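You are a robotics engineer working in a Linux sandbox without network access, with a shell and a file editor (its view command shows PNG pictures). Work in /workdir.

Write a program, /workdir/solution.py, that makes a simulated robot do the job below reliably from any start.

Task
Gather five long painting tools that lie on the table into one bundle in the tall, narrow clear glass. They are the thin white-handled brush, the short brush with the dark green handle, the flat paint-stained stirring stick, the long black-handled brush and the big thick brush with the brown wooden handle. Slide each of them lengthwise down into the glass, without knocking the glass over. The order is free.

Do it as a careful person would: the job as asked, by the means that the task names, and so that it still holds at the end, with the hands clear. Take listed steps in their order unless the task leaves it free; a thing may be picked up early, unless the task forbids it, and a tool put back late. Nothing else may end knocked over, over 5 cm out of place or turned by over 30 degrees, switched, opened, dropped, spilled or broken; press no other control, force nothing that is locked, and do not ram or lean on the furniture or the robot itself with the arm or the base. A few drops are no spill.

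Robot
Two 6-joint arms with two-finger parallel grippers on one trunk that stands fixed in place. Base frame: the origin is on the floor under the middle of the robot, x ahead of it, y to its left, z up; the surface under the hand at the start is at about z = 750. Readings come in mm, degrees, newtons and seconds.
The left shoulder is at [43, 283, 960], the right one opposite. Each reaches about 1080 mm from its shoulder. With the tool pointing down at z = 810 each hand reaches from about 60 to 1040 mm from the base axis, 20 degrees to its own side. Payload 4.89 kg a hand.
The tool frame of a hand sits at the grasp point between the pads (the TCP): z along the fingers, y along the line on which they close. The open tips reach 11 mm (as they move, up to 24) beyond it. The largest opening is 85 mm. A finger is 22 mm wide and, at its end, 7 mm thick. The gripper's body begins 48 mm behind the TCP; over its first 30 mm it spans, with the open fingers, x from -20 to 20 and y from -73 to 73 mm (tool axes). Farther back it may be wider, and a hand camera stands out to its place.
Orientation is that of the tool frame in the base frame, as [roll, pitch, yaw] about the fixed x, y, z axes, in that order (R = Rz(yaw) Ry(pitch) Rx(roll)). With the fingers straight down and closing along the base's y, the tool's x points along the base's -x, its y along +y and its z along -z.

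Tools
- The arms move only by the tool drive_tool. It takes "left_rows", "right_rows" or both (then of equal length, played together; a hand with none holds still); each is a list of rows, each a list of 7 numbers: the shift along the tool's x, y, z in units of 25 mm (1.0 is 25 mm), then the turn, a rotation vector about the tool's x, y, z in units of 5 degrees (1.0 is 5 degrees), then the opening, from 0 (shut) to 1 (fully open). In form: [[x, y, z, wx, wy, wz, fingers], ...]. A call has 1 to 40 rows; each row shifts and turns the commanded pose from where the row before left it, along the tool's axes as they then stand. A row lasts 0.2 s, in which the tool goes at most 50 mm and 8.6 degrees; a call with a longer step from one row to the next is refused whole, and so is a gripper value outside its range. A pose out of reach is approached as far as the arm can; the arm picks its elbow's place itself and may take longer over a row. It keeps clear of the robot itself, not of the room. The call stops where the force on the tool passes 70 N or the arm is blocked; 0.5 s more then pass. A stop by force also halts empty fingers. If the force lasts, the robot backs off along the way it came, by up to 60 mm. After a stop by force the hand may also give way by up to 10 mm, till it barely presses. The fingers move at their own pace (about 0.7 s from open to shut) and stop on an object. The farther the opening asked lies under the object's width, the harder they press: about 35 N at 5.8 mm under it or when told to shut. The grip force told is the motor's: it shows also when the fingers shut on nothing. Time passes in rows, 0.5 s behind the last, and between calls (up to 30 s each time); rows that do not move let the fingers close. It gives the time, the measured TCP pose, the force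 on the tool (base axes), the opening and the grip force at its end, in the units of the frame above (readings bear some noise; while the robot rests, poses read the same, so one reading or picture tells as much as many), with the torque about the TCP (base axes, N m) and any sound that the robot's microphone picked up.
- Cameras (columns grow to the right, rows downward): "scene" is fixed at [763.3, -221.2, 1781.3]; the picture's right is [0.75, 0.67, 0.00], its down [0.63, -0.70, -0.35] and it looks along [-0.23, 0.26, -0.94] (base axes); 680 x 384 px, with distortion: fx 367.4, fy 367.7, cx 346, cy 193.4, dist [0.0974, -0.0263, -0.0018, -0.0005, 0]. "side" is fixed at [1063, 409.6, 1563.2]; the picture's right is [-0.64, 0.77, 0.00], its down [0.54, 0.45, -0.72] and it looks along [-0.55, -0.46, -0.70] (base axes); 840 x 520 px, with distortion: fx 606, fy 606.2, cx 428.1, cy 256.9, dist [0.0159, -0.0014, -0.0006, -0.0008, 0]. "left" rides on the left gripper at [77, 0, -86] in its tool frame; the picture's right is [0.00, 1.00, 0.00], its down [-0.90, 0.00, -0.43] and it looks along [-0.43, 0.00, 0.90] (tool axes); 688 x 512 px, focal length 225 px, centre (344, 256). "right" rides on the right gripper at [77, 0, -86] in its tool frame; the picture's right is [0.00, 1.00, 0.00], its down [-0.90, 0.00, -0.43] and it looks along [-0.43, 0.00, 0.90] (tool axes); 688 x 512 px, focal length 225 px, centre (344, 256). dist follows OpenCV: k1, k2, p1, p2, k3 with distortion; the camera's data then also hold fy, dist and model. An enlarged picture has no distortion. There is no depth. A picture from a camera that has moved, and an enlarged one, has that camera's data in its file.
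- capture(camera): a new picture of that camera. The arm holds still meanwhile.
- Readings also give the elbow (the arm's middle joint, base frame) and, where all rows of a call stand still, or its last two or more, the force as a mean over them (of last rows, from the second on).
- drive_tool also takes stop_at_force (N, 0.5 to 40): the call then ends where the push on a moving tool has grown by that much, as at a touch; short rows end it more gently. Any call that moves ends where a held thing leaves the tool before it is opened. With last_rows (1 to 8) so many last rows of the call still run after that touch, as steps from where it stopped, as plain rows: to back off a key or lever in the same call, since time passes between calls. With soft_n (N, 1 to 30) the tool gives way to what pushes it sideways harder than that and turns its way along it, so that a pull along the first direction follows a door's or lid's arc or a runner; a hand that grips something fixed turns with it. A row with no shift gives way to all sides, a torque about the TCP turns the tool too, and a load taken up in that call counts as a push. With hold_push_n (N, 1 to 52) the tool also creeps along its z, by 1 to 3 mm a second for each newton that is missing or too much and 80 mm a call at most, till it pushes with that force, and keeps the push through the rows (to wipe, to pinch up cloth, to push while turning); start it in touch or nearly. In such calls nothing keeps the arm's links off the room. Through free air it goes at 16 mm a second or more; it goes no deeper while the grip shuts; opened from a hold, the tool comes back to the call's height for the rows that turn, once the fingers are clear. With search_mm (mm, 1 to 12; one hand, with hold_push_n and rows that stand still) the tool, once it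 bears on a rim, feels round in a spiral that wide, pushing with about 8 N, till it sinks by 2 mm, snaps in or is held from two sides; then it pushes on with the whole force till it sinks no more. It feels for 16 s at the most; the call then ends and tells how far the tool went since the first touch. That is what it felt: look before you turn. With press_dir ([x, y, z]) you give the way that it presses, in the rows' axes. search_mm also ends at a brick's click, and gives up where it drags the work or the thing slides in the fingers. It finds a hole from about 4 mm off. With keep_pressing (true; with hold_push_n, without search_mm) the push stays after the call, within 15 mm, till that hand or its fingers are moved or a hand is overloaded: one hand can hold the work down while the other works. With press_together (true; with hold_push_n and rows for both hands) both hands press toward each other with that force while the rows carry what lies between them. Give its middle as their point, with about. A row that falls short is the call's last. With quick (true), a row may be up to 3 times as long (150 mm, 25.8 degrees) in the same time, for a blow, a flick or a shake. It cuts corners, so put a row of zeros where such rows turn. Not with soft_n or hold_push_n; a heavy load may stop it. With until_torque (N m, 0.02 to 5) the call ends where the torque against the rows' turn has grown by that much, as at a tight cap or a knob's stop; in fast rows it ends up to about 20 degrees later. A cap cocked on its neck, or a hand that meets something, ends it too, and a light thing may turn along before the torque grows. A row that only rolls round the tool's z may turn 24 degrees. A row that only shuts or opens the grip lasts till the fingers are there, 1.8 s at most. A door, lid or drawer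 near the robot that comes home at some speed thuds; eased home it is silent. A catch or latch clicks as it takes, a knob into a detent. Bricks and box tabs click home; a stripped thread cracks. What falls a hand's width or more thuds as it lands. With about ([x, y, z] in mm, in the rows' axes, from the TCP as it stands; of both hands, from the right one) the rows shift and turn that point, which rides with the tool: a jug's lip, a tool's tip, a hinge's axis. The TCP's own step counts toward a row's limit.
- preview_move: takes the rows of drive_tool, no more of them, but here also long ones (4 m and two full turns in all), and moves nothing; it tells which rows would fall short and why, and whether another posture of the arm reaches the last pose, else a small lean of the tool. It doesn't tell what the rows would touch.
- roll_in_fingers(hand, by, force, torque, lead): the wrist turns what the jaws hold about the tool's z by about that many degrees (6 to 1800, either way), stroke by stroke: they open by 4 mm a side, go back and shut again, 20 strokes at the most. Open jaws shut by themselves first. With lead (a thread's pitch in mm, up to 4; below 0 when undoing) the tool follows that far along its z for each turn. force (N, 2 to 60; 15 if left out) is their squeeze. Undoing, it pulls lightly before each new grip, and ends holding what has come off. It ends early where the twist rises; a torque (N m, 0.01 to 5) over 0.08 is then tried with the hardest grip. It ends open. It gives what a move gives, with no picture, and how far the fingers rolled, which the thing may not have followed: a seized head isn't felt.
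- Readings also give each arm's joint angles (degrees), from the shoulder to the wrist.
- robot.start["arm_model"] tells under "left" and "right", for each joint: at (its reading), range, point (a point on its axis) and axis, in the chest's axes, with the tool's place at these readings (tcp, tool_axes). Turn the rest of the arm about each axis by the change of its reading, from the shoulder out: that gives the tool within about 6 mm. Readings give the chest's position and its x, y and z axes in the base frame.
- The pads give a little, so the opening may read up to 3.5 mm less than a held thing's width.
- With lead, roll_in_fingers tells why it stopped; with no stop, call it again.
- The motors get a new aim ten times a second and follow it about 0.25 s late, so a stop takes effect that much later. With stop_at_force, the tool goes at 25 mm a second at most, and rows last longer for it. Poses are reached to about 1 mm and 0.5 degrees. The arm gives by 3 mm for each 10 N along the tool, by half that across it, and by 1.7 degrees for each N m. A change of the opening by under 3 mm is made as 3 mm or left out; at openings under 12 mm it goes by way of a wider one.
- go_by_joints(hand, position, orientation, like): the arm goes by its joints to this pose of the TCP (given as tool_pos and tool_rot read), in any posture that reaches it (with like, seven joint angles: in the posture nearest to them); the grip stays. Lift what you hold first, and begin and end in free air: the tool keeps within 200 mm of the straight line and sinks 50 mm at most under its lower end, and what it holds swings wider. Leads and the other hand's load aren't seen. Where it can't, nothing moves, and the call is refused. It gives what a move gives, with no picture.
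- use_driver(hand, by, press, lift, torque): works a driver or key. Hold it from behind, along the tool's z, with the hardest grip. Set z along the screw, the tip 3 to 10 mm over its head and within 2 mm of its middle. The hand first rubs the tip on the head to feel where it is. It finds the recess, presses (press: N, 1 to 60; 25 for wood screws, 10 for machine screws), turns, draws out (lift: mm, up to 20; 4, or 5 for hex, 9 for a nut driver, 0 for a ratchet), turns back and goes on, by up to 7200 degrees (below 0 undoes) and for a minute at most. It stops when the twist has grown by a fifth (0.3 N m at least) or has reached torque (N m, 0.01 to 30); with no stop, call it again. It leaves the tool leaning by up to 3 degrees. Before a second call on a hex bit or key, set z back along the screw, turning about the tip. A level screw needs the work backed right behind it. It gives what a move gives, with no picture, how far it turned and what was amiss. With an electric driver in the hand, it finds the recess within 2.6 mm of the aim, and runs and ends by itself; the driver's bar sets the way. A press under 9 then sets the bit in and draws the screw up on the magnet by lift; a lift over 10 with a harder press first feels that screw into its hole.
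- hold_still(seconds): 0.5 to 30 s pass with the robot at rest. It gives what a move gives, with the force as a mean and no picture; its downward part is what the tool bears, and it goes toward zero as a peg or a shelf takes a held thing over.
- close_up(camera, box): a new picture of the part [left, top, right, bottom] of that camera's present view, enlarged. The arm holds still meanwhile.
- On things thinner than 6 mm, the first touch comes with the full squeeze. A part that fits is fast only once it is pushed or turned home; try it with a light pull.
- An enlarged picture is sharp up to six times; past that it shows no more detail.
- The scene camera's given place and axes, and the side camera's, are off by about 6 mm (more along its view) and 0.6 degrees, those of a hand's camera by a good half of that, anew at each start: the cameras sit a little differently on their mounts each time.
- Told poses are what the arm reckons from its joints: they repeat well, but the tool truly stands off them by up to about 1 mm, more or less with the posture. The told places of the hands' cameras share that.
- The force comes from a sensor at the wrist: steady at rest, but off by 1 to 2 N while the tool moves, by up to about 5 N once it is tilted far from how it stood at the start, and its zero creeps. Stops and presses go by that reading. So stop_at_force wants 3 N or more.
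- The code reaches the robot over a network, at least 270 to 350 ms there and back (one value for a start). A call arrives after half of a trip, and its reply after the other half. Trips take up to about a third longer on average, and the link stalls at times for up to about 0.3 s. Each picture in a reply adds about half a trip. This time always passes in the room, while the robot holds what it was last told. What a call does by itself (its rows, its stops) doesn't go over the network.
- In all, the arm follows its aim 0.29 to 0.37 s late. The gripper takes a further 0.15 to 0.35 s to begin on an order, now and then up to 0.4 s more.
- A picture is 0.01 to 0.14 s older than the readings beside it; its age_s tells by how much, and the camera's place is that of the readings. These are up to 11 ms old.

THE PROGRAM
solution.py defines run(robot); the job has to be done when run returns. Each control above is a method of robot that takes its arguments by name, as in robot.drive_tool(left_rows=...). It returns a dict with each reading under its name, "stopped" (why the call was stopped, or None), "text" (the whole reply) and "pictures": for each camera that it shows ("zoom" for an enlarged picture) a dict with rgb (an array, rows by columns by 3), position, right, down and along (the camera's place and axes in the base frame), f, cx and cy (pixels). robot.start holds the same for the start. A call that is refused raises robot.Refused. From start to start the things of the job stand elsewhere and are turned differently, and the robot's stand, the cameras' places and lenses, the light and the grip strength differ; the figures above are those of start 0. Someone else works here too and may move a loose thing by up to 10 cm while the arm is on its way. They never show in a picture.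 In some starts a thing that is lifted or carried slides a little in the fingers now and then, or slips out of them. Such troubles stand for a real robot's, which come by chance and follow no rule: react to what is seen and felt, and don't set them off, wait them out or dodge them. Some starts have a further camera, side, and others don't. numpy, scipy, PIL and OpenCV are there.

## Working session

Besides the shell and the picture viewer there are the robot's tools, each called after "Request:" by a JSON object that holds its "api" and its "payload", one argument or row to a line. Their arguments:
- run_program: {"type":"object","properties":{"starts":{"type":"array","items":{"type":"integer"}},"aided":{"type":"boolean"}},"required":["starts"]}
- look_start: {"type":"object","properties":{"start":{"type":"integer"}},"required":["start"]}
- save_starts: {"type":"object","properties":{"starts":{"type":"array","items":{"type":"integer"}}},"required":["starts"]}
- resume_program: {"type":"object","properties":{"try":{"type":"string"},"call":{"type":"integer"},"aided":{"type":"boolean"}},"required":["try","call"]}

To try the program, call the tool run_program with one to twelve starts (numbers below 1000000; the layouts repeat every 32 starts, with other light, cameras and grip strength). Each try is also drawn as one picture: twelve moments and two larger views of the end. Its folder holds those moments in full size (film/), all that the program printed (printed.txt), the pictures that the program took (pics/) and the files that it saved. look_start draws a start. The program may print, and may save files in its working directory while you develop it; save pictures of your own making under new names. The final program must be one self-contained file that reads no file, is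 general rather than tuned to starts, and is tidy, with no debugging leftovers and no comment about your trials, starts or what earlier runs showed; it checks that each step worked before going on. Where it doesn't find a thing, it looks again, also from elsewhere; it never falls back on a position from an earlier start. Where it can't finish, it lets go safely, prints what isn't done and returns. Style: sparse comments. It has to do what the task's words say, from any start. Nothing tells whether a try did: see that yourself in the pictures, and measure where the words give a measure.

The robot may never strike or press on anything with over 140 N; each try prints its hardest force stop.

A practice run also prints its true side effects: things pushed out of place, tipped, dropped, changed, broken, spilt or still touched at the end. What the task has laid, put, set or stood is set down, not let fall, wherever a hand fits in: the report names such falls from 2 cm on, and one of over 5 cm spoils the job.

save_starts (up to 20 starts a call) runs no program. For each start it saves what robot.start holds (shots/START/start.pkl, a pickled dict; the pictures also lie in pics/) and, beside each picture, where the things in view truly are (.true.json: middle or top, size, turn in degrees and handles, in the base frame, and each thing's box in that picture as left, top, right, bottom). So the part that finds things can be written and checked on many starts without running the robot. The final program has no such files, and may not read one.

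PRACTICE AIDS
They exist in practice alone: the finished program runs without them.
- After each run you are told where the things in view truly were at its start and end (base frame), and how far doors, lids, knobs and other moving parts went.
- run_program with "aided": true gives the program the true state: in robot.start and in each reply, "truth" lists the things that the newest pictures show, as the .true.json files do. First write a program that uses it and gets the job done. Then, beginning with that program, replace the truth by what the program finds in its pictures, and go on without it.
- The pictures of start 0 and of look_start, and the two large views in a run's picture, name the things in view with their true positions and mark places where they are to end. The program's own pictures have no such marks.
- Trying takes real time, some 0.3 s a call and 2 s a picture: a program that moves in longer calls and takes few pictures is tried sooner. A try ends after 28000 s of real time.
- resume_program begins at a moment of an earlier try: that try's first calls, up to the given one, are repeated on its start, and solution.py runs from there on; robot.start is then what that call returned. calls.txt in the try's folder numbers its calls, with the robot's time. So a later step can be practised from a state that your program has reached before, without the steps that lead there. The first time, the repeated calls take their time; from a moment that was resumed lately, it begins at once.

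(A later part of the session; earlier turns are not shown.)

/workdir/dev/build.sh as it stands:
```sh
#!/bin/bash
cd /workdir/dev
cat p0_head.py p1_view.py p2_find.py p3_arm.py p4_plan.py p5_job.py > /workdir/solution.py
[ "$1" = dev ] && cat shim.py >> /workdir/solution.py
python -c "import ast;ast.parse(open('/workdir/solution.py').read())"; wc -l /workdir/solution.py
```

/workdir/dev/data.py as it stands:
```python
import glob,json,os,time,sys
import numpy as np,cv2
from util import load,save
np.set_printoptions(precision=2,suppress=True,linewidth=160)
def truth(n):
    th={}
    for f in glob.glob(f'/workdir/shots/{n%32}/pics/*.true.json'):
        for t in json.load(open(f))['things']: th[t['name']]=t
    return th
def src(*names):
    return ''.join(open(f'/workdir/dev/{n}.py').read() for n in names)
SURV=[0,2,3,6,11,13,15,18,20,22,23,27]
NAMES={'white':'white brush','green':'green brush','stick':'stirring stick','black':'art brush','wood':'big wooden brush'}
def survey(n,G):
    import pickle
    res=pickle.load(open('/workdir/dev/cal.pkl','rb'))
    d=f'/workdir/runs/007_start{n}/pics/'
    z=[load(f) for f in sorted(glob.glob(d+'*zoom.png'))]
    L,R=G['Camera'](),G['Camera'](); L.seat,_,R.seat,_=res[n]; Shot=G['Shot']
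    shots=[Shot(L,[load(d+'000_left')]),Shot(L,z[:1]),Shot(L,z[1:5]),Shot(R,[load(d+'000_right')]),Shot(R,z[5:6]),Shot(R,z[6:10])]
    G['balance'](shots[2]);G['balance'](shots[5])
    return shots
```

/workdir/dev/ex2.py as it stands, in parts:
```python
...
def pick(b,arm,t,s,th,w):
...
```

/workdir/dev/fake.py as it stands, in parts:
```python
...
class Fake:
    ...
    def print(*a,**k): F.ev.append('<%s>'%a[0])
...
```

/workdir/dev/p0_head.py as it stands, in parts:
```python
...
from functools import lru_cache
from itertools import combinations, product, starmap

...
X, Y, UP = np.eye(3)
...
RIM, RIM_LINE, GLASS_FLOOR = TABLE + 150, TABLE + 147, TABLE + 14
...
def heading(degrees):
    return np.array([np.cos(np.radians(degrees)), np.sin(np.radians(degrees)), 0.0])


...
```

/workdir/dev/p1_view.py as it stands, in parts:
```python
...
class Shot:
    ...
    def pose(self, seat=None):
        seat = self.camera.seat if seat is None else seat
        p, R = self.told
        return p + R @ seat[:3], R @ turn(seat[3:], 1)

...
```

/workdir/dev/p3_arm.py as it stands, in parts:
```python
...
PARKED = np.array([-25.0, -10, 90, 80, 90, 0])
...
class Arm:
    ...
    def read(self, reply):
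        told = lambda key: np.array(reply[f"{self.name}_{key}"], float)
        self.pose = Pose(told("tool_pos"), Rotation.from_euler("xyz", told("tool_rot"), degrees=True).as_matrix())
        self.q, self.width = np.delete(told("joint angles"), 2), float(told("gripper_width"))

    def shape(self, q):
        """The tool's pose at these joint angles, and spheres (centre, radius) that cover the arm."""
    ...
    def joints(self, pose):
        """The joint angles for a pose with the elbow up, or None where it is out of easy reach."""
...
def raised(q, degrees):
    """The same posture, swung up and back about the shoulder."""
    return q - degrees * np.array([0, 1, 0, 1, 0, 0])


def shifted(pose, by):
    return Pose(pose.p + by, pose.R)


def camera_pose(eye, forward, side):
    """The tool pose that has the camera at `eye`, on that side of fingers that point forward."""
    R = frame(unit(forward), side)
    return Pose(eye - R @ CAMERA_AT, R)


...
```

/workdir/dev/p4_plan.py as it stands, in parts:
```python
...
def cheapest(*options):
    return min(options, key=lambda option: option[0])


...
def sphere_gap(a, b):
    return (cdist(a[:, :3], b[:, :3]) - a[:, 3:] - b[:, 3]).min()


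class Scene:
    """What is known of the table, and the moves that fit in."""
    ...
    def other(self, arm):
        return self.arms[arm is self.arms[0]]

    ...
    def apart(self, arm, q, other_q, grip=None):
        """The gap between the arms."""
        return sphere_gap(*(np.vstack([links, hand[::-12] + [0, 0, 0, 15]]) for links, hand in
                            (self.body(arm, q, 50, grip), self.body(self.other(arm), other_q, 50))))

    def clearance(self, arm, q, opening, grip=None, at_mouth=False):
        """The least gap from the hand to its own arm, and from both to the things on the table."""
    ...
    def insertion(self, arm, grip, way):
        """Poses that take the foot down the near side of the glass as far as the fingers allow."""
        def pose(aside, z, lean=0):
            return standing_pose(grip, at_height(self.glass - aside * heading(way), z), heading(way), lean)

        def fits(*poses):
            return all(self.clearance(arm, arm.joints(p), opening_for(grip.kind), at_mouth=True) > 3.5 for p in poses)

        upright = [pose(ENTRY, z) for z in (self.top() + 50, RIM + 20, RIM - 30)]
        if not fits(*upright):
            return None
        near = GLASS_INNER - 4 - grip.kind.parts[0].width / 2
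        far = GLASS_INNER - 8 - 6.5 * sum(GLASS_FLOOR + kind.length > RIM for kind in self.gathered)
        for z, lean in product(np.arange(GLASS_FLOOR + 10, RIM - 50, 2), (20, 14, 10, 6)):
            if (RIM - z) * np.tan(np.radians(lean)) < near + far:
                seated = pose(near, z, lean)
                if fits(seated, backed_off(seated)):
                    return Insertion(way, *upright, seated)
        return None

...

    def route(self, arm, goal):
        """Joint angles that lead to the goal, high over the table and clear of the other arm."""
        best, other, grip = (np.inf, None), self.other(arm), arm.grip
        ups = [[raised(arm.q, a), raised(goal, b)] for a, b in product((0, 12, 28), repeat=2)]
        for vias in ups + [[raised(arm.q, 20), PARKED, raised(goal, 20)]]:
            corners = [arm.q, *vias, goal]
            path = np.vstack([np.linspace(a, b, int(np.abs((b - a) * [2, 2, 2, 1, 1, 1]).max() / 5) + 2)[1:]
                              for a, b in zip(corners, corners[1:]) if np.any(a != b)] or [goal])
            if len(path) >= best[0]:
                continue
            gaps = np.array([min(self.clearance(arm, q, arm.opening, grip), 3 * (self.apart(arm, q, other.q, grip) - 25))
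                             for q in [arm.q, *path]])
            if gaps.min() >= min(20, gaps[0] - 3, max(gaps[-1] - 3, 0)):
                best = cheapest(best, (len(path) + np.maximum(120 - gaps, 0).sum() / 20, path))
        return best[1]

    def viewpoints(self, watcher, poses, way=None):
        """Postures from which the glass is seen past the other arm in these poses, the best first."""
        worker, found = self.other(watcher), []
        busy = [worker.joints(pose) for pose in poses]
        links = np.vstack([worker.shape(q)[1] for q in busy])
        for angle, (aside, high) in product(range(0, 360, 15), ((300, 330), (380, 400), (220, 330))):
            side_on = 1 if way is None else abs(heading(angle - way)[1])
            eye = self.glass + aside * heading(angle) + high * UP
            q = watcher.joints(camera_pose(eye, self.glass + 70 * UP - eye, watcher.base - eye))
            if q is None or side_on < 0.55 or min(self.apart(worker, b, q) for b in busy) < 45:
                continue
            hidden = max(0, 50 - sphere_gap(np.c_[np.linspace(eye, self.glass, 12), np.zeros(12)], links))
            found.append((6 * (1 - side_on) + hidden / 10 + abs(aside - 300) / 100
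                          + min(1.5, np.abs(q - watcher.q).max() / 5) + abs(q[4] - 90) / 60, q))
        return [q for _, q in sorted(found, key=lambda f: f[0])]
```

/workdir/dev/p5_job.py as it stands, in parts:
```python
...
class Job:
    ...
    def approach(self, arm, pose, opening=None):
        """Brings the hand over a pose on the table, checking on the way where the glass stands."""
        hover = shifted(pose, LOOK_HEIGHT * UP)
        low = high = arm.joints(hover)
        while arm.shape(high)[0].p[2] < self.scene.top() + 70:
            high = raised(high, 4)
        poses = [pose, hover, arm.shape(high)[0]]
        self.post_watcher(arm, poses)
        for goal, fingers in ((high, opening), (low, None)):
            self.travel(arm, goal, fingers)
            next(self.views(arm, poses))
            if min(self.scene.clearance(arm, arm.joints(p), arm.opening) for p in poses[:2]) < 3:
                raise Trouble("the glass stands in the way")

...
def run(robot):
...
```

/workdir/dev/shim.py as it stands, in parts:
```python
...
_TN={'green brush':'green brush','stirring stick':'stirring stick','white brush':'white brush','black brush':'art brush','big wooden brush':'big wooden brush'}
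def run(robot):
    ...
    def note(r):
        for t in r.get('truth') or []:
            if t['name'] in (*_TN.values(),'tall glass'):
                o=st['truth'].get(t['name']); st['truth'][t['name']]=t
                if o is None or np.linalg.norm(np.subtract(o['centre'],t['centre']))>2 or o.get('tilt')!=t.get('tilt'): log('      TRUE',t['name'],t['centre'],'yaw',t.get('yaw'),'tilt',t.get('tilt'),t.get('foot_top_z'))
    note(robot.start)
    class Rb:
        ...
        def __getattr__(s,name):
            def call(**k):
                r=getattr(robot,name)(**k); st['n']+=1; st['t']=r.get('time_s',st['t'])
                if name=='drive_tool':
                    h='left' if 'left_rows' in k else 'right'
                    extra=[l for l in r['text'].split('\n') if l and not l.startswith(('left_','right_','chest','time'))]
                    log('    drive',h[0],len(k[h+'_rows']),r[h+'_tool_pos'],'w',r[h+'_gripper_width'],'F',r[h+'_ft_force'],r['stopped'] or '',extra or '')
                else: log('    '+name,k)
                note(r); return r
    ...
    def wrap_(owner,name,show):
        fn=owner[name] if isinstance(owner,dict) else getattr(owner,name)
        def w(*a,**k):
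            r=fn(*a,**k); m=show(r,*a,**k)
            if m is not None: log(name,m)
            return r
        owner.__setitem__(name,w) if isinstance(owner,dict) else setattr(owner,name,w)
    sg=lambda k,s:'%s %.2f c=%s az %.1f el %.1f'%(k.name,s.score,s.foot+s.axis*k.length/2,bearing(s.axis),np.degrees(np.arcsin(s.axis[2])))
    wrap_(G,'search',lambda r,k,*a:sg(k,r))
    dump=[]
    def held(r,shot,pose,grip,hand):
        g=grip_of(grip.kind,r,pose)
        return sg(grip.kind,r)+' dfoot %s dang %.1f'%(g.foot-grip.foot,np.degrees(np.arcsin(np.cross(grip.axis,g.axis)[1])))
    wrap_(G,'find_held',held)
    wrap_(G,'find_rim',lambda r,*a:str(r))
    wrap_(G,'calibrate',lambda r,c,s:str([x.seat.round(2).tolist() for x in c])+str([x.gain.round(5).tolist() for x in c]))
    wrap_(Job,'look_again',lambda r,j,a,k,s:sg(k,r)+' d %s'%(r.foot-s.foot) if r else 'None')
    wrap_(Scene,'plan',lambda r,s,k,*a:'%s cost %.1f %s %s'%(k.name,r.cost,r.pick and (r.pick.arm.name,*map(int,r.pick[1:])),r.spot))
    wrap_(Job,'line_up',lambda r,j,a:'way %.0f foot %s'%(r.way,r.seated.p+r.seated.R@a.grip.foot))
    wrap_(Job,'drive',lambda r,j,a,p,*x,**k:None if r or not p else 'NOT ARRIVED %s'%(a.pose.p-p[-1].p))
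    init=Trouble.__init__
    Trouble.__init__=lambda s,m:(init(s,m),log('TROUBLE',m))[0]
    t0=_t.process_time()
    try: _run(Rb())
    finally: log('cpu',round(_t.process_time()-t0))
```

```bash
sort -n /tmp/f0.txt /tmp/f1.txt; ps aux | grep fake | head
```

```text
0 OK t314 pics47 zmax1252 cpu24 gre:r f36 sti:r f18 whi:r f10 bla:r f10 big:r f10
1 OK t352 pics47 zmax1207 cpu38 gre:r f36 sti:l f18 whi:r f10 bla:r f10 big:r f10
2 OK t351 pics47 zmax1184 cpu25 gre:r f42 sti:r f18 whi:r f10 bla:l f10 big:l f10
3 OK t317 pics47 zmax1325 cpu26 gre:r f36 sti:r f18 whi:r f10 bla:r f10 big:r f10
4 OK t330 pics47 zmax1235 cpu24 gre:r f36 sti:l f18 whi:r f10 bla:r f10 big:r f10
5 OK t321 pics47 zmax1219 cpu28 gre:r f42 sti:r f18 whi:r f10 bla:l f10 big:l f10
6 OK t333 pics47 zmax1236 cpu25 gre:r f36 sti:r f14 whi:r f10 bla:r f10 big:l f10
7 OK t342 pics47 zmax1325 cpu33 gre:r f36 <Trying again: there is no place to watch the glass from.> sti:l f18 whi:r f10 bla:r f10 big:l f10
8 OK t308 pics47 zmax1236 cpu22 gre:r f36 sti:r f18 whi:r f10 bla:r f10 big:r f10
9 OK t309 pics47 zmax1254 cpu17 gre:r f36 sti:r f18 whi:r f10 bla:r f10 big:r f10
10 OK t304 pics47 zmax1256 cpu28 gre:r f36 sti:r f18 whi:r f10 bla:r f10 big:r f10
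11 OK t325 pics47 zmax1203 cpu25 gre:r f36 sti:r f18 whi:r f10 bla:r f10 big:r f10
12 OK t318 pics47 zmax1257 cpu26 gre:r f36 sti:l f18 whi:r f10 bla:r f10 big:r f10
13 OK t304 pics47 zmax1266 cpu33 gre:r f42 sti:r f18 whi:r f10 bla:r f10 big:r f10
14 OK t330 pics47 zmax1199 cpu20 gre:r f36 sti:r f18 whi:r f10 bla:r f10 big:r f10
15 OK t337 pics47 zmax1285 cpu31 gre:r f42 sti:l f18 whi:r f10 bla:r f10 big:r f10
16 OK t311 pics47 zmax1364 cpu16 gre:r f36 sti:r f18 whi:r f10 bla:r f10 big:r f10
17 OK t314 pics47 zmax1273 cpu18 gre:r f36 sti:r f18 whi:r f10 bla:r f10 big:r f10
18 OK t341 pics47 zmax1196 cpu38 gre:r f42 sti:r f18 whi:r f10 bla:r f10 big:r f10
19 OK t314 pics47 zmax1318 cpu27 gre:r f42 sti:r f18 whi:r f10 bla:r f10 big:r f10
20 OK t330 pics47 zmax1245 cpu34 gre:r f42 sti:l f18 whi:r f10 bla:r f10 big:r f10
21 OK t494 pics56 zmax1236 cpu55 gre:r f36 <Trying again: the left arm found no free way.> laid sti <Trying again: the left arm found no free way.> laid sti <Trying again: the left arm found no free way.> laid sti sti:r f12 whi:r f10 bla:r f10 big:r f10
22 FAIL t380 pics47 zmax1186 cpu32 gre:r f36 sti:l f18 whi:r f10 bla:l f10 <Trying again: the left arm found no free way.> <Stopped: the left arm found no free way.> laid big <Not done: big wooden brush.>
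24 OK t341 pics47 zmax1224 cpu23 gre:r f42 sti:l f18 whi:r f10 bla:r f22 big:r f10
26 OK t314 pics47 zmax1281 cpu18 gre:r f36 sti:r f18 whi:r f10 bla:r f10 big:r f10
28 OK t319 pics47 zmax1293 cpu19 gre:r f36 sti:l f18 whi:r f10 bla:r f10 big:r f10
30 OK t314 pics47 zmax1273 cpu33 gre:r f36 sti:r f12 whi:r f10 bla:r f10 big:r f10
agent     3589  0.0  0.0   4320  2688 ?        S    12:22   0:00 grep fake
```

```bash
cd /workdir/dev; sleep 20; sort -n /tmp/f1.txt | tail -5 | cut -c1-900; pkill -f fake.py; cat > dbg.py <<'E'
import fake
from fake import *
G=vars(fake)
r0=Scene.route; depth=[0]
def route(s,arm,goal):
    p=r0(s,arm,goal)
    if p is None:
        o=s.other(arm)
        print('NOROUTE',arm.name,np.int32(arm.q),'->',np.int32(goal),'other',np.int32(o.q),'grip',arm.grip and arm.grip.kind.name,'tcp',np.int32(arm.pose.p),np.int32(arm.shape(goal)[0].p),'glass',s.glass)
        for a,b in ((0,0),(12,12),(28,28),(12,28),(28,12)):
            c=[arm.q,raised(arm.q,a),raised(goal,b),goal]
            path=np.vstack([np.linspace(u,v,m) for u,v,m in zip(c,c[1:],(3,14,3))])
            print('  ',a,b,'clr',np.int32([s.clearance(arm,q,arm.opening,arm.grip) for q in path]),'apart',int(min(s.apart(arm,q,o.q,arm.grip) for q in path)))
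        depth[0]+=1
        if depth[0]>=int(sys.argv[2]): sys.exit()
    return p
Scene.route=route
p0=Scene.plan
def plan(s,k,*a):
    t=time.time(); r=p0(s,k,*a); print('plan',k.name,'%.1f'%r.cost,r.pick and (r.pick.arm.name,*r.pick[1:]),r.spot,'%.0fs'%(time.time()-t),flush=True); return r
Scene.plan=plan
G['F']=Fake(int(sys.argv[1]),len(sys.argv)>3); run(G['F']); print(G['F'].ev)
E
export OMP_NUM_THREADS=1 OPENBLAS_NUM_THREADS=1; (timeout 200 python dbg.py 21 3 >/tmp/d1 & timeout 200 python dbg.py 22 3 > /tmp/d2; wait); cat /tmp/d1 /tmp/d2; (timeout 100 python dbg.py 23 3 >/tmp/d1 & timeout 100 python dbg.py 7 3 > /tmp/d2; wait); cat /tmp/d1 /tmp/d2
```

```text
13 OK t304 pics47 zmax1266 cpu33 gre:r f42 sti:r f18 whi:r f10 bla:r f10 big:r f10
15 OK t337 pics47 zmax1285 cpu31 gre:r f42 sti:l f18 whi:r f10 bla:r f10 big:r f10
17 OK t314 pics47 zmax1273 cpu18 gre:r f36 sti:r f18 whi:r f10 bla:r f10 big:r f10
19 OK t314 pics47 zmax1318 cpu27 gre:r f42 sti:r f18 whi:r f10 bla:r f10 big:r f10
21 OK t494 pics56 zmax1236 cpu55 gre:r f36 <Trying again: the left arm found no free way.> laid sti <Trying again: the left arm found no free way.> laid sti <Trying again: the left arm found no free way.> laid sti sti:r f12 whi:r f10 bla:r f10 big:r f10
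plan green brush 5.2 ('right', 106, 30, 0, 1) None 13s
plan stirring stick 3.8 ('left', 142, 20, 0, 1) None 3s
NOROUTE left [ 3 34 82 98 80 25] -> [ 35   0 140 204 129  17] other [  8   3  91 104  41 -29] grip stirring stick tcp [658 213 876] [ 448  168 1090] glass [489. 174. 900.]
   0 0 clr [ 6  6  6  6  4  4  6  9 12 14 14 12  8  0 -1 20 43 43 43 43] apart 64
   12 12 clr [ 6  5 63 63 42 26 14  6  2  3  8 17 29 43 58 75 92 92 68 43] apart 78
   28 28 clr [  6  81 200 200 183 165 147 132 120 112 109 110 114 122 132 145 160 160 101  43] apart 92
   12 28 clr [  6   5  63  63  53  47  43  43  46  53  62  73  87 103 121 140 160 160 101  43] apart 83
   28 12 clr [  6  81 200 200 172 143 115  91  72  60  54  53  56  61  70  80  92  92  68  43] apart 85
NOROUTE left [ 3 34 82 98 80 25] -> [ 35   0 140 204 129  17] other [-25 -10  89  79  90   0] grip stirring stick tcp [658 213 876] [ 448  168 1090] glass [489. 174. 900.]
   0 0 clr [ 6  6  6  6  4  4  6  9 12 14 14 12  8  0 -1 20 43 43 43 43] apart 326
   12 12 clr [ 6  5 63 63 42 26 14  6  2  3  8 17 29 43 58 75 92 92 68 43] apart 326
   28 28 clr [  6  81 200 200 183 165 147 132 120 112 109 110 114 122 132 145 160 160 101  43] apart 326
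   12 28 clr [  6   5  63  63  53  47  43  43  46  53  62  73  87 103 121 140 160 160 101  43] apart 326
   28 12 clr [  6  81 200 200 172 143 115  91  72  60  54  53  56  61  70  80  92  92  68  43] apart 326
Trying again: the left arm found no free way.
plan stirring stick 4.0 ('left', 142, 20, 0, 1) None 3s
NOROUTE left [ 3 34 82 98 80 25] -> [ 35   0 140 204 129  17] other [  8   3  91 104  41 -29] grip stirring stick tcp [658 213 876] [ 448  168 1090] glass [489. 174. 900.]
   0 0 clr [ 6  6  6  6  4  4  6  9 12 14 14 12  8  0 -1 20 43 43 43 43] apart 64
   12 12 clr [ 6  5 63 63 42 26 14  6  2  3  8 17 29 43 58 75 92 92 68 43] apart 78
   28 28 clr [  6  81 200 200 183 165 147 132 120 112 109 110 114 122 132 145 160 160 101  43] apart 92
   12 28 clr [  6   5  63  63  53  47  43  43  46  53  62  73  87 103 121 140 160 160 101  43] apart 83
   28 12 clr [  6  81 200 200 172 143 115  91  72  60  54  53  56  61  70  80  92  92  68  43] apart 85
plan green brush 5.3 ('right', 106, 30, 0, 1) None 13s
plan stirring stick 2.6 ('left', 142, 10, 0, 1) None 2s
plan white brush 1.4 ('right', 150, 10, 0, 1) None 0s
plan black brush 1.0 ('left', 175, 10, 0, 1) None 1s
plan big wooden brush 3.5 ('left', 195, 30, 0, -1) None 1s
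NOROUTE left [  6   8  95 108  60 -80] -> [  6  32  95 132  60 -80] other [ -8  17  71  79  41 -40] grip None tcp [ 587  109 1084] [681  99 876] glass [622.  20. 900.]
   0 0 clr [73 73 73 73 59 45 31 18  4  5  9 14 19 23 28 23 30 30 30 30] apart 241
   12 12 clr [ 73 120 167 167 153 138 123 109  94  80  66  52  38  24  11   3   7   7  22  30] apart 241
   28 28 clr [ 73 184 298 298 283 267 252 237 222 207 192 177 163 148 133 118 104 104   3  30] apart 244
   12 28 clr [ 73 120 167 167 163 158 153 148 143 138 133 128 123 118 114 109 104 104   3  30] apart 244
   28 12 clr [ 73 184 298 298 273 247 222 197 172 148 123  99  75  52  29   7   7   7  22  30] apart 241
NOROUTE left [  6   8  95 108  60 -80] -> [  6  32  95 132  60 -80] other [-25 -10  90  80  89   0] grip None tcp [ 587  109 1084] [681  99 876] glass [622.  20. 900.]
   0 0 clr [73 73 73 73 59 45 31 18  4  5  9 14 19 23 28 23 30 30 30 30] apart 418
   12 12 clr [ 73 120 167 167 153 138 123 109  94  80  66  52  38  24  11   3   7   7  22  30] apart 418
   28 28 clr [ 73 184 298 298 283 267 252 237 222 207 192 177 163 148 133 118 104 104   3  30] apart 400
   12 28 clr [ 73 120 167 167 163 158 153 148 143 138 133 128 123 118 114 109 104 104   3  30] apart 418
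   28 12 clr [ 73 184 298 298 273 247 222 197 172 148 123  99  75  52  29   7   7   7  22  30] apart 400
Trying again: the left arm found no free way.
plan big wooden brush 4.3 ('left', 212, 30, 0, -1) None 1s
NOROUTE left [  4   7  96 107  60 -82] -> [  4  31  96 131  60 -82] other [ 26 -16 114 146  87 -14] grip None tcp [ 586  123 1081] [680 116 876] glass [622.  20. 900.]
   0 0 clr [77 77 77 77 64 51 37 24 18 21 26 31 35 40 39 38 44 44 44 44] apart 157
   12 12 clr [ 77 122 168 168 154 140 125 111  97  84  70  57  44  31  19  19  24  24  39  44] apart 121
   28 28 clr [ 77 184 296 296 281 267 252 237 222 207 193 178 164 149 135 121 106 106  19  44] apart 107
   12 28 clr [ 77 122 168 168 164 159 154 149 144 140 135 130 125 121 116 111 106 106  19  44] apart 121
   28 12 clr [ 77 184 296 296 272 247 222 198 173 149 125 102  79  57  35  18  24  24  39  44] apart 108
plan green brush 4.3 ('right', 106, 30, 0, 1) None 10s
plan stirring stick 2.9 ('left', 142, 20, 0, 1) None 1s
plan white brush 1.1 ('right', 150, 10, 0, 1) None 0s
plan black brush 7.9 ('right', 150, 10, -1, -1) None 1s
Trying again: there is no place to watch the glass from.
plan black brush 8.5 ('right', 190, 30, -1, -1) None 1s
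NOROUTE right [ 55  43  87 190 125  18] -> [ 62  11 106 148  83  10] other [ 18 -35 124 136 104 -12] grip None tcp [ 527  239 1002] [ 212  221 1040] glass [589. 257. 900.]
   0 0 clr [ 39  39  39  39  44  51  63  80  99 121 142 166 191 218 245 274 302 302 302 302] apart 19
   12 12 clr [ 39 101 160 160 163 168 174 183 195 210 227 246 266 288 312 338 365 365 331 302] apart -47
   28 28 clr [ 39 180 202 202 227 254 280 307 333 348 360 375 376 376 376 376 376 376 376 302] apart -46
   12 28 clr [ 39 101 160 160 175 192 210 229 250 273 298 324 351 376 376 376 376 376 376 302] apart -50
   28 12 clr [ 39 180 202 202 227 254 280 286 283 284 287 294 303 314 328 345 365 365 331 302] apart -46
NOROUTE right [ 55  43  87 190 125  18] -> [ 62  11 106 148  83  10] other [-24 -10  90  80  90   0] grip None tcp [ 527  239 1002] [ 212  221 1040] glass [589. 257. 900.]
   0 0 clr [ 39  39  39  39  44  51  63  80  99 121 142 166 191 218 245 274 302 302 302 302] apart 3
   12 12 clr [ 39 101 160 160 163 168 174 183 195 210 227 246 266 288 312 338 365 365 331 302] apart 3
   28 28 clr [ 39 180 202 202 227 254 280 307 333 348 360 375 376 376 376 376 376 376 376 302] apart 3
   12 28 clr [ 39 101 160 160 175 192 210 229 250 273 298 324 351 376 376 376 376 376 376 302] apart 3
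   28 12 clr [ 39 180 202 202 227 254 280 286 283 284 287 294 303 314 328 345 365 365 331 302] apart 3
Trying again: the right arm found no free way.
plan black brush 11.5 ('right', 150, 10, -1, -1) None 1s
Trying again: there is no place to watch the glass from.
plan black brush 13.5 ('left', np.int64(95), -35, 0, 1) Sighting(score=1.0, foot=array([417.6,  61.3, 755. ]), axis=array([0., 1., 0.])) 2s
plan green brush 4.9 ('right', 106, 30, 0, 1) None 9s
plan stirring stick 1.2 ('right', 142, 20, 0, 1) None 2s
Trying again: there is no place to watch the glass from.
plan stirring stick 2.5 ('right', 142, 20, 0, 1) None 4s
Trying again: there is no place to watch the glass from.
plan stirring stick 3.3 ('left', 142, 10, 0, 1) None 5s
plan white brush 2.0 ('right', 150, 10, 0, 1) None 0s
plan black brush 0.7 ('right', 175, 10, 0, 1) None 1s
plan big wooden brush 1.7 ('left', 195, 20, 0, 1) None 1s
All five tools stand in the glass.
['gre:r f36', 'sti:l f18', 'whi:r f10', 'bla:r f10', 'big:l f10']
```

```bash
cd /workdir/dev && cat > ed.py <<'E'
def sub(f,a,b):
    s=open(f).read(); assert s.count(a)==1,(f,a,s.count(a)); open(f,'w').write(s.replace(a,b))
def between(f,a,b,new):
    s=open(f).read(); i=s.index(a); j=s.index(b,i) if b else len(s); open(f,'w').write(s[:i]+new+s[j:])
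E
python - <<'E'
from ed import *
sub('p0_head.py','product, starmap','product, starmap, takewhile')
between('p4_plan.py','    def route(',None,'''    def route(self, arm, goal):
        """Joint angles that lead to the goal, high over the table and clear of the other arm."""
        @lru_cache(None)
        def gap(*q):
            apart = self.apart(arm, q, self.other(arm).q, arm.grip)
            return min(self.clearance(arm, q, arm.opening, arm.grip), 3 * (apart - 25))

        ways = [out + back[::-1] for out, back in product(ways_up(arm, arm.q), ways_up(arm, goal))]
        ways += [out + [PARKED] + back[::-1] for out, back in zip(ways_up(arm, arm.q), ways_up(arm, goal))]
        best = (np.inf, None)
        for path in sorted(map(joint_steps, ways), key=len):
            if len(path) < best[0]:
                gaps = np.array([gap(*q) for q in path])
                if gaps.min() >= min(4, gap(*arm.q) - 3):
                    tight = np.maximum(120 - gaps, 0).sum() / 20 + 2 * np.maximum(25 - gaps, 0).sum()
                    best = cheapest(best, (len(path) + tight, path))
        return best[1]

    def viewpoints(self, watcher, poses, way=None):
        """Postures from which the glass is seen past the other arm in these poses, the best first."""
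        worker, found = self.other(watcher), []
        busy = [worker.joints(pose) for pose in poses]
        links = np.vstack([worker.shape(q)[1] for q in busy])
        rings = [(300, 330), (380, 400), (220, 330)] + [(500, 400), (620, 400)] * (way is None)
        for angle, (aside, high) in product(range(0, 360, 15), rings):
            side_on = 1 if way is None else abs(heading(angle - way)[1])
            eye = self.glass + aside * heading(angle) + high * UP
            q = watcher.joints(camera_pose(eye, self.glass + 70 * UP - eye, watcher.base - eye))
            if q is None or side_on < 0.55 or min(self.apart(worker, b, q) for b in busy) < 45:
                continue
            hidden = max(0, 50 - sphere_gap(np.c_[np.linspace(eye, self.glass, 12), np.zeros(12)], links))
            found.append((6 * (1 - side_on) + hidden / 10 + abs(aside - 300) / 100
                          + min(1.5, np.abs(q - watcher.q).max() / 5) + abs(q[4] - 90) / 60, q))
        return [q for _, q in sorted(found, key=lambda f: f[0])]
''')
sub('p4_plan.py','np.arange(GLASS_FLOOR + 10, RIM - 50, 2)','np.arange(GLASS_FLOOR + 10, RIM - 60, 3)')
sub('p3_arm.py','''def camera_pose''','''def ways_up(arm, q):
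    """Postures by which the hand may leave this one: at once, with a swing of the shoulder, or straight up."""
    straight = (arm.joints(shifted(arm.shape(q)[0], height * UP)) for height in (60, 120, 180))
    return [[q], [q, raised(q, 12)], [q, raised(q, 28)], [q, *takewhile(lambda step: step is not None, straight)]]


def joint_steps(corners):
    return np.vstack([np.linspace(a, b, int(np.abs((b - a) * [2, 2, 2, 1, 1, 1]).max() / 5) + 2)[1:]
                      for a, b in zip(corners, corners[1:])])


def camera_pose''')
sub('p5_job.py','''        low = high = arm.joints(hover)
''','''        low = arm.joints(hover)
        high = ways_up(arm, low)[-1][-1]
''')
E
cat > ff.sh <<'E'
export OMP_NUM_THREADS=1 OPENBLAS_NUM_THREADS=1
m=$1; shift
printf '%s\n' "$@" | xargs -P 2 -I{} sh -c "timeout 280 python fake.py $m {} || echo {} TIMEOUT" | cut -c1-700
E
bash ff.sh q 7 21 22 23 25 27 29 31 18 24 20 13
```

```text
21 OK t345 pics47 zmax1279 cpu38 gre:r f37 sti:l f16 whi:r f10 bla:r f10 big:r f10
7 OK t358 pics47 zmax1218 cpu49 gre:r f37 sti:r f16 whi:r f10 bla:r f10 big:l f10
22 OK t343 pics47 zmax1172 cpu38 gre:r f37 sti:l f19 whi:r f10 bla:l f10 big:l f10
23 OK t416 pics47 zmax1279 cpu54 gre:r f37 sti:l f16 whi:r f10 bla:r f10 big:r f10
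25 OK t302 pics47 zmax1323 cpu32 gre:r f43 sti:r f19 whi:r f10 bla:r f10 big:r f10
27 OK t326 pics47 zmax1360 cpu34 gre:r f43 sti:l f19 whi:r f10 bla:r f10 big:l f31
29 OK t335 pics47 zmax1219 cpu31 gre:r f43 sti:l f19 whi:r f10 bla:l f10 big:l f10
31 OK t324 pics47 zmax1250 cpu30 gre:r f37 sti:r f19 whi:r f10 bla:l f10 big:l f10
18 OK t341 pics47 zmax1219 cpu39 gre:r f43 sti:r f19 whi:r f10 bla:r f10 big:r f10
20 OK t332 pics47 zmax1279 cpu35 gre:r f43 sti:l f19 whi:r f10 bla:r f10 big:r f10
24 OK t364 pics47 zmax1224 cpu59 gre:r f43 sti:l f19 whi:r f10 bla:r f22 big:r f10
13 OK t306 pics47 zmax1266 cpu36 gre:r f43 sti:r f19 whi:r f10 bla:r f10 big:r f10
```

```bash
cd /workdir/dev && python - <<'E'
from ed import *
sub('p4_plan.py','''            apart = self.apart(arm, q, self.other(arm).q, arm.grip)
''','''            apart = self.apart(arm, q, self.other(arm).q, arm.grip)
''')
sub('shim.py',"wrap_(G,'search',","wrap_(G,'find_lying',")
between('shim.py',"    dump=[]","    wrap_(G,'find_rim'","""    wrap_(G,'find_raised',lambda r,k,sh,g,n,shift,swing:('HELD ' if swing>30 else 'STANDING ')+sg(k,r)+' dfoot %s dang %.1f'%(r.foot-g.foot,np.degrees(np.arcsin(np.cross(g.axis,r.axis)@n))))
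""")
sub('shim.py',"lambda r,j,a:'way %.0f foot %s'%(r.way,r.seated.p+r.seated.R@a.grip.foot)","lambda r,j,a,i:'way %.0f foot %s'%(r.way,r.seated.p+r.seated.R@a.grip.foot) if r else 'None'")
sub('shim.py',"if l and not l.startswith(('left_','right_','chest','time'))]","if l and not l.startswith(('left_','right_','chest','time')) and 'joints allow' not in l]")
sub('shim.py',"if t['name'] in (*_TN.values(),'tall glass'):","if 'centre' in t:")
sub('shim.py',"if o is None or np.linalg.norm","if (t['name'] in (*_TN.values(),'tall glass')) if o is None else np.linalg.norm")
E
grep -n "o is None" shim.py; ./build.sh dev; awk 'length>120{print FILENAME": "FNR}' p?_*.py; (bash ff.sh n $(seq 100 131) > /tmp/noisy1.txt 2>&1 &)
```

```text
15:                if (t['name'] in (*_TN.values(),'tall glass')) if o is None else np.linalg.norm(np.subtract(o['centre'],t['centre']))>2 or o.get('tilt')!=t.get('tilt'): log('      TRUE',t['name'],t['centre'],'yaw',t.get('yaw'),'tilt',t.get('tilt'),t.get('foot_top_z'))
1140 /workdir/solution.py
```

Request:
{"api": "run_program", "payload": {
  "starts": [33,36,45,55,59,50],
  "aided": true
}}

```text
start 33: the program ran to its end; ended at 508 s after 167 calls; force stops 0; side effects: none; picture: runs/010_start33/film.png
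truly, at the start (base frame, mm): white brush middle [730.0, -226.0, 753.0], turned -21.0 degrees; tall glass middle [514.0, 216.0, 825.0], turned 167.0 degrees; green brush middle [720.0, -253.0, 753.0], turned -13.0 degrees; stirring stick middle [737.0, 131.0, 752.0], turned 40.0 degrees; art brush middle [379.0, 269.0, 755.0], turned -94.0 degrees; big wooden brush middle [689.0, 37.0, 756.0], turned 170.0 degrees; folded kitchen paper middle [438.0, -224.0, 762.0], its own corners [[478.0, -378.0, 751.0], [502.0, -104.0, 750.0], [364.0, -73.0, 750.0], [377.0, -339.0, 750.0]], 100% lying open; used kitchen paper middle [608.0, -327.0, 751.0], its own corners [[498.0, -388.0, 750.0], [703.0, -445.0, 750.0], [719.0, -245.0, 758.0], [531.0, -178.0, 750.0]], 100% lying open; pleated white paper middle [317.0, -207.0, 756.0], its own corners [[341.0, -268.0, 750.0], [349.0, -180.0, 750.0], [295.0, -128.0, 750.0], [288.0, -246.0, 752.0]], 87% lying open
truly, at the end (base frame, mm): white brush middle [523.0, 219.0, 851.0], turned 27.0 degrees; tall glass middle [514.0, 216.0, 825.0], turned 167.0 degrees; green brush middle [526.0, 215.0, 824.0], turned 8.0 degrees; stirring stick middle [523.0, 223.0, 838.0], turned -162.0 degrees; art brush middle [520.0, 229.0, 871.0], turned 32.0 degrees; big wooden brush middle [524.0, 215.0, 885.0], turned 18.0 degrees
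truly, parts that move: orange paint pump slides from 0 (shut) to 13 (open) mm: -0 at the start, -0 to -0 on the way, -0 at the end; green paint pump slides from 0 (shut) to 13 (open) mm: -0 at the start, -0 to -0 on the way, -0 at the end; yellow paint pump slides from 0 (shut) to 13 (open) mm: -0 at the start, -0 to -0 on the way, -0 at the end; red paint pump slides from 0 (shut) to 13 (open) mm: -0 at the start, -0 to -0 on the way, -0 at the end
Trying again: the stirring stick slipped out of the fingers.
All five tools stand in the glass.

start 36: the program ran to its end; ended at 655 s after 222 calls; force stops 0; side effects: none; picture: runs/010_start36/film.png
truly, at the start (base frame, mm): white brush middle [730.0, -176.0, 753.0], turned -21.0 degrees; tall glass middle [737.0, 114.0, 825.0], turned -179.0 degrees; green brush middle [720.0, -203.0, 753.0], turned -13.0 degrees; stirring stick middle [730.0, 306.0, 752.0], turned -136.0 degrees; art brush middle [577.0, 116.0, 755.0], turned -163.0 degrees; big wooden brush middle [701.0, -1.0, 756.0], turned -10.0 degrees; orange paint pump middle [944.0, 275.0, 988.0], slid to -0.0 (shut 0.0, open 13.0); folded kitchen paper middle [438.0, -174.0, 762.0], its own corners [[478.0, -328.0, 751.0], [502.0, -54.0, 750.0], [364.0, -23.0, 750.0], [377.0, -289.0, 750.0]], 100% lying open; orange paint bottle middle [930.0, 275.0, 851.0], turned 90.0 degrees; masking tape middle [830.0, 470.0, 762.0], turned 90.0 degrees; green paint pump middle [974.0, 140.0, 988.0], slid to -0.0 (shut 0.0, open 13.0); used kitchen paper middle [608.0, -277.0, 751.0], its own corners [[498.0, -338.0, 750.0], [703.0, -395.0, 750.0], [719.0, -195.0, 758.0], [531.0, -128.0, 750.0]], 100% lying open
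truly, at the end (base frame, mm): white brush middle [745.0, 112.0, 850.0], turned 22.0 degrees; tall glass middle [737.0, 114.0, 825.0], turned -178.0 degrees; green brush middle [746.0, 115.0, 823.0], turned 36.0 degrees; stirring stick middle [745.0, 116.0, 837.0], turned -166.0 degrees; art brush middle [749.0, 104.0, 871.0], turned 2.0 degrees; big wooden brush middle [743.0, 113.0, 886.0], turned 1.0 degrees; foam paint roller middle [330.0, -627.0, 815.0], turned 92.0 degrees
truly, parts that move: orange paint pump slides from 0 (shut) to 13 (open) mm: -0 at the start, -0 to -0 on the way, -0 at the end; green paint pump slides from 0 (shut) to 13 (open) mm: -0 at the start, -0 to -0 on the way, -0 at the end; yellow paint pump slides from 0 (shut) to 13 (open) mm: -0 at the start, -0 to -0 on the way, -0 at the end; red paint pump slides from 0 (shut) to 13 (open) mm: -0 at the start, -0 to -0 on the way, -0 at the end
Trying again: the stirring stick slipped out of the fingers.
Trying again: the fingers missed the stirring stick.
All five tools stand in the glass.

start 45: the program ran to its end; ended at 391 s after 133 calls; force stops 0; side effects: none; picture: runs/010_start45/film.png
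truly, at the start (base frame, mm): white brush middle [780.0, -126.0, 753.0], turned -21.0 degrees; tall glass middle [775.0, 206.0, 825.0], turned -58.0 degrees; green brush middle [770.0, -153.0, 753.0], turned -13.0 degrees; stirring stick middle [617.0, 353.0, 752.0], turned -99.0 degrees; art brush middle [385.0, 245.0, 755.0], turned -103.0 degrees; big wooden brush middle [864.0, 13.0, 756.0], turned -40.0 degrees; folded kitchen paper middle [488.0, -124.0, 762.0], its own corners [[528.0, -278.0, 751.0], [552.0, -4.0, 750.0], [414.0, 27.0, 750.0], [427.0, -239.0, 750.0]], 100% lying open; pleated white paper middle [367.0, -107.0, 756.0], its own corners [[391.0, -168.0, 750.0], [399.0, -80.0, 750.0], [345.0, -28.0, 750.0], [338.0, -146.0, 752.0]], 87% lying open; sponge with red paint middle [385.0, 67.0, 765.0]
truly, at the end (base frame, mm): white brush middle [780.0, 217.0, 850.0], turned 31.0 degrees; tall glass middle [775.0, 206.0, 825.0], turned -58.0 degrees; green brush middle [784.0, 213.0, 824.0], turned 48.0 degrees; stirring stick middle [783.0, 206.0, 837.0], turned 27.0 degrees; art brush middle [789.0, 200.0, 871.0], turned 19.0 degrees; big wooden brush middle [787.0, 210.0, 885.0], turned 22.0 degrees; foam paint roller middle [380.0, -577.0, 815.0], turned 92.0 degrees; roller head middle [380.0, -640.0, 827.0], turned to -1.6 degrees (shut 0.0, open 360.0); painted paper cushion middle [579.0, -567.0, 785.0]
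truly, parts that move: orange paint pump slides from 0 (shut) to 13 (open) mm: -0 at the start, -0 to -0 on the way, -0 at the end; green paint pump slides from 0 (shut) to 13 (open) mm: -0 at the start, -0 to -0 on the way, -0 at the end; yellow paint pump slides from 0 (shut) to 13 (open) mm: -0 at the start, -0 to -0 on the way, -0 at the end; red paint pump slides from 0 (shut) to 13 (open) mm: -0 at the start, -0 to -0 on the way, -0 at the end; roller head turns from 0 (shut) to 360 (open) degrees: -1.6 at the start, -1.6 to -1.6 on the way, -1.6 at the end
All five tools stand in the glass.

start 55: the program ran to its end; ended at 627 s after 178 calls; force stops 0; side effects: none; picture: runs/010_start55/film.png
truly, at the start (base frame, mm): white brush middle [680.0, -176.0, 753.0], turned -21.0 degrees; tall glass middle [589.0, 257.0, 825.0], turned -165.0 degrees; green brush middle [670.0, -203.0, 753.0], turned -13.0 degrees; stirring stick middle [574.0, 407.0, 752.0], turned -23.0 degrees; art brush middle [277.0, 339.0, 755.0], turned -123.0 degrees; big wooden brush middle [637.0, 2.0, 756.0], turned -179.0 degrees; orange paint pump middle [894.0, 275.0, 988.0], slid to -0.0 (shut 0.0, open 13.0); folded kitchen paper middle [388.0, -174.0, 762.0], its own corners [[428.0, -328.0, 751.0], [452.0, -54.0, 750.0], [314.0, -23.0, 750.0], [327.0, -289.0, 750.0]], 100% lying open; orange paint bottle middle [880.0, 275.0, 851.0], turned 90.0 degrees; masking tape middle [780.0, 470.0, 762.0], turned 90.0 degrees; green paint pump middle [924.0, 140.0, 988.0], slid to -0.0 (shut 0.0, open 13.0)
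truly, at the end (base frame, mm): white brush middle [597.0, 255.0, 849.0], turned 11.0 degrees; tall glass middle [589.0, 257.0, 825.0], turned -165.0 degrees; green brush middle [597.0, 259.0, 823.0], turned 25.0 degrees; stirring stick middle [594.0, 261.0, 837.0], turned -158.0 degrees; art brush middle [281.0, 334.0, 755.0], turned -123.0 degrees; big wooden brush middle [637.0, 2.0, 756.0], turned -179.0 degrees; sponge with red paint middle [285.0, 17.0, 765.0]
truly, parts that move: orange paint pump slides from 0 (shut) to 13 (open) mm: -0 at the start, -0 to -0 on the way, -0 at the end; green paint pump slides from 0 (shut) to 13 (open) mm: -0 at the start, -0 to -0 on the way, -0 at the end; yellow paint pump slides from 0 (shut) to 13 (open) mm: -0 at the start, -0 to -0 on the way, -0 at the end; red paint pump slides from 0 (shut) to 13 (open) mm: -0 at the start, -0 to -0 on the way, -0 at the end
Trying again: the left arm found no free way.
Trying again: the left arm found no free way.
Trying again: the left arm found no free way.
Trying again: the left arm found no free way.
Trying again: the right arm found no free way.
Trying again: the right arm found no free way.
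Trying again: the right arm found no free way.
Trying again: the right arm found no free way.
Trying again: the right arm found no free way.
Trying again: the right arm found no free way.
Trying again: the right arm found no free way.
Trying again: the right arm found no free way.
Trying again: the left arm found no free way.
Trying again: the left arm found no free way.
Trying again: the left arm found no free way.
Trying again: the left arm found no free way.
Trying again: the right arm found no free way.
Trying again: the right arm found no free way.
Trying again: the right arm found no free way.
Trying again: the right arm found no free way.
Trying again: the right arm found no free way.
Trying again: the right arm found no free way.
Trying again: the right arm found no free way.
Trying again: the right arm found no free way.
Stopped: the left arm found no free way.
Not done: black brush, big wooden brush.

start 59: the program ran to its end; ended at 438 s after 149 calls; force stops 0; side effects: none; picture: runs/010_start59/film.png
truly, at the start (base frame, mm): white brush middle [780.0, -176.0, 753.0], turned -21.0 degrees; tall glass middle [862.0, -74.0, 825.0], turned -26.0 degrees; green brush middle [770.0, -203.0, 753.0], turned -13.0 degrees; stirring stick middle [512.0, 368.0, 752.0], turned 134.0 degrees; art brush middle [541.0, 104.0, 755.0], turned 117.0 degrees; big wooden brush middle [800.0, 59.0, 756.0], turned -32.0 degrees; used kitchen paper middle [658.0, -277.0, 751.0], its own corners [[548.0, -338.0, 750.0], [753.0, -395.0, 750.0], [769.0, -195.0, 758.0], [581.0, -128.0, 750.0]], 100% lying open; folded kitchen paper middle [488.0, -174.0, 762.0], its own corners [[528.0, -328.0, 751.0], [552.0, -54.0, 750.0], [414.0, -23.0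, 750.0], [427.0, -289.0, 750.0]], 100% lying open
truly, at the end (base frame, mm): white brush middle [873.0, -76.0, 850.0], turned -7.0 degrees; tall glass middle [862.0, -74.0, 825.0], turned -26.0 degrees; green brush middle [868.0, -80.0, 823.0], turned -2.0 degrees; stirring stick middle [874.0, -69.0, 838.0], turned 9.0 degrees; art brush middle [872.0, -70.0, 872.0], turned -12.0 degrees; big wooden brush middle [876.0, -85.0, 884.0], turned -11.0 degrees; foam paint roller middle [380.0, -627.0, 815.0], turned 92.0 degrees; roller head middle [380.0, -690.0, 827.0], turned to -1.6 degrees (shut 0.0, open 360.0)
truly, parts that move: orange paint pump slides from 0 (shut) to 13 (open) mm: -0 at the start, -0 to -0 on the way, -0 at the end; green paint pump slides from 0 (shut) to 13 (open) mm: -0 at the start, -0 to -0 on the way, -0 at the end; yellow paint pump slides from 0 (shut) to 13 (open) mm: -0 at the start, -0 to -0 on the way, -0 at the end; red paint pump slides from 0 (shut) to 13 (open) mm: -0 at the start, -0 to -0 on the way, -0 at the end; roller head turns from 0 (shut) to 360 (open) degrees: -1.6 at the start, -1.6 to -1.6 on the way, -1.6 at the end
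Trying again: the glass is not to be seen.
Stopped: the glass is not seen standing.
Not done: green brush, stirring stick, white brush, black brush, big wooden brush.

start 50: the program ran to its end; ended at 447 s after 152 calls; force stops 0; side effects: none; picture: runs/010_start50/film.png
truly, at the start (base frame, mm): white brush middle [780.0, -126.0, 753.0], turned -21.0 degrees; tall glass middle [504.0, 104.0, 825.0], turned -22.0 degrees; green brush middle [770.0, -153.0, 753.0], turned -13.0 degrees; stirring stick middle [493.0, 325.0, 752.0], turned 95.0 degrees; art brush middle [340.0, 236.0, 755.0], turned -76.0 degrees; big wooden brush middle [851.0, 99.0, 756.0], turned -65.0 degrees
truly, at the end (base frame, mm): white brush middle [515.0, 100.0, 851.0], turned 11.0 degrees; tall glass middle [504.0, 104.0, 825.0], turned -22.0 degrees; green brush middle [510.0, 114.0, 824.0], turned 56.0 degrees; stirring stick middle [512.0, 108.0, 837.0], turned -146.0 degrees; art brush middle [514.0, 109.0, 872.0], turned 0.0 degrees; big wooden brush middle [515.0, 94.0, 885.0], turned -10.0 degrees; foam paint roller middle [380.0, -577.0, 815.0], turned 92.0 degrees; roller head middle [380.0, -640.0, 827.0], turned to -1.6 degrees (shut 0.0, open 360.0); painted paper cushion middle [579.0, -567.0, 785.0]
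truly, parts that move: orange paint pump slides from 0 (shut) to 13 (open) mm: -0 at the start, -0 to -0 on the way, -0 at the end; green paint pump slides from 0 (shut) to 13 (open) mm: -0 at the start, -0 to -0 on the way, -0 at the end; yellow paint pump slides from 0 (shut) to 13 (open) mm: -0 at the start, -0 to -0 on the way, -0 at the end; red paint pump slides from 0 (shut) to 13 (open) mm: -0 at the start, -0 to -0 on the way, -0 at the end; roller head turns from 0 (shut) to 360 (open) degrees: -1.6 at the start, -1.6 to -1.6 on the way, -1.6 at the end
All five tools stand in the glass.
```

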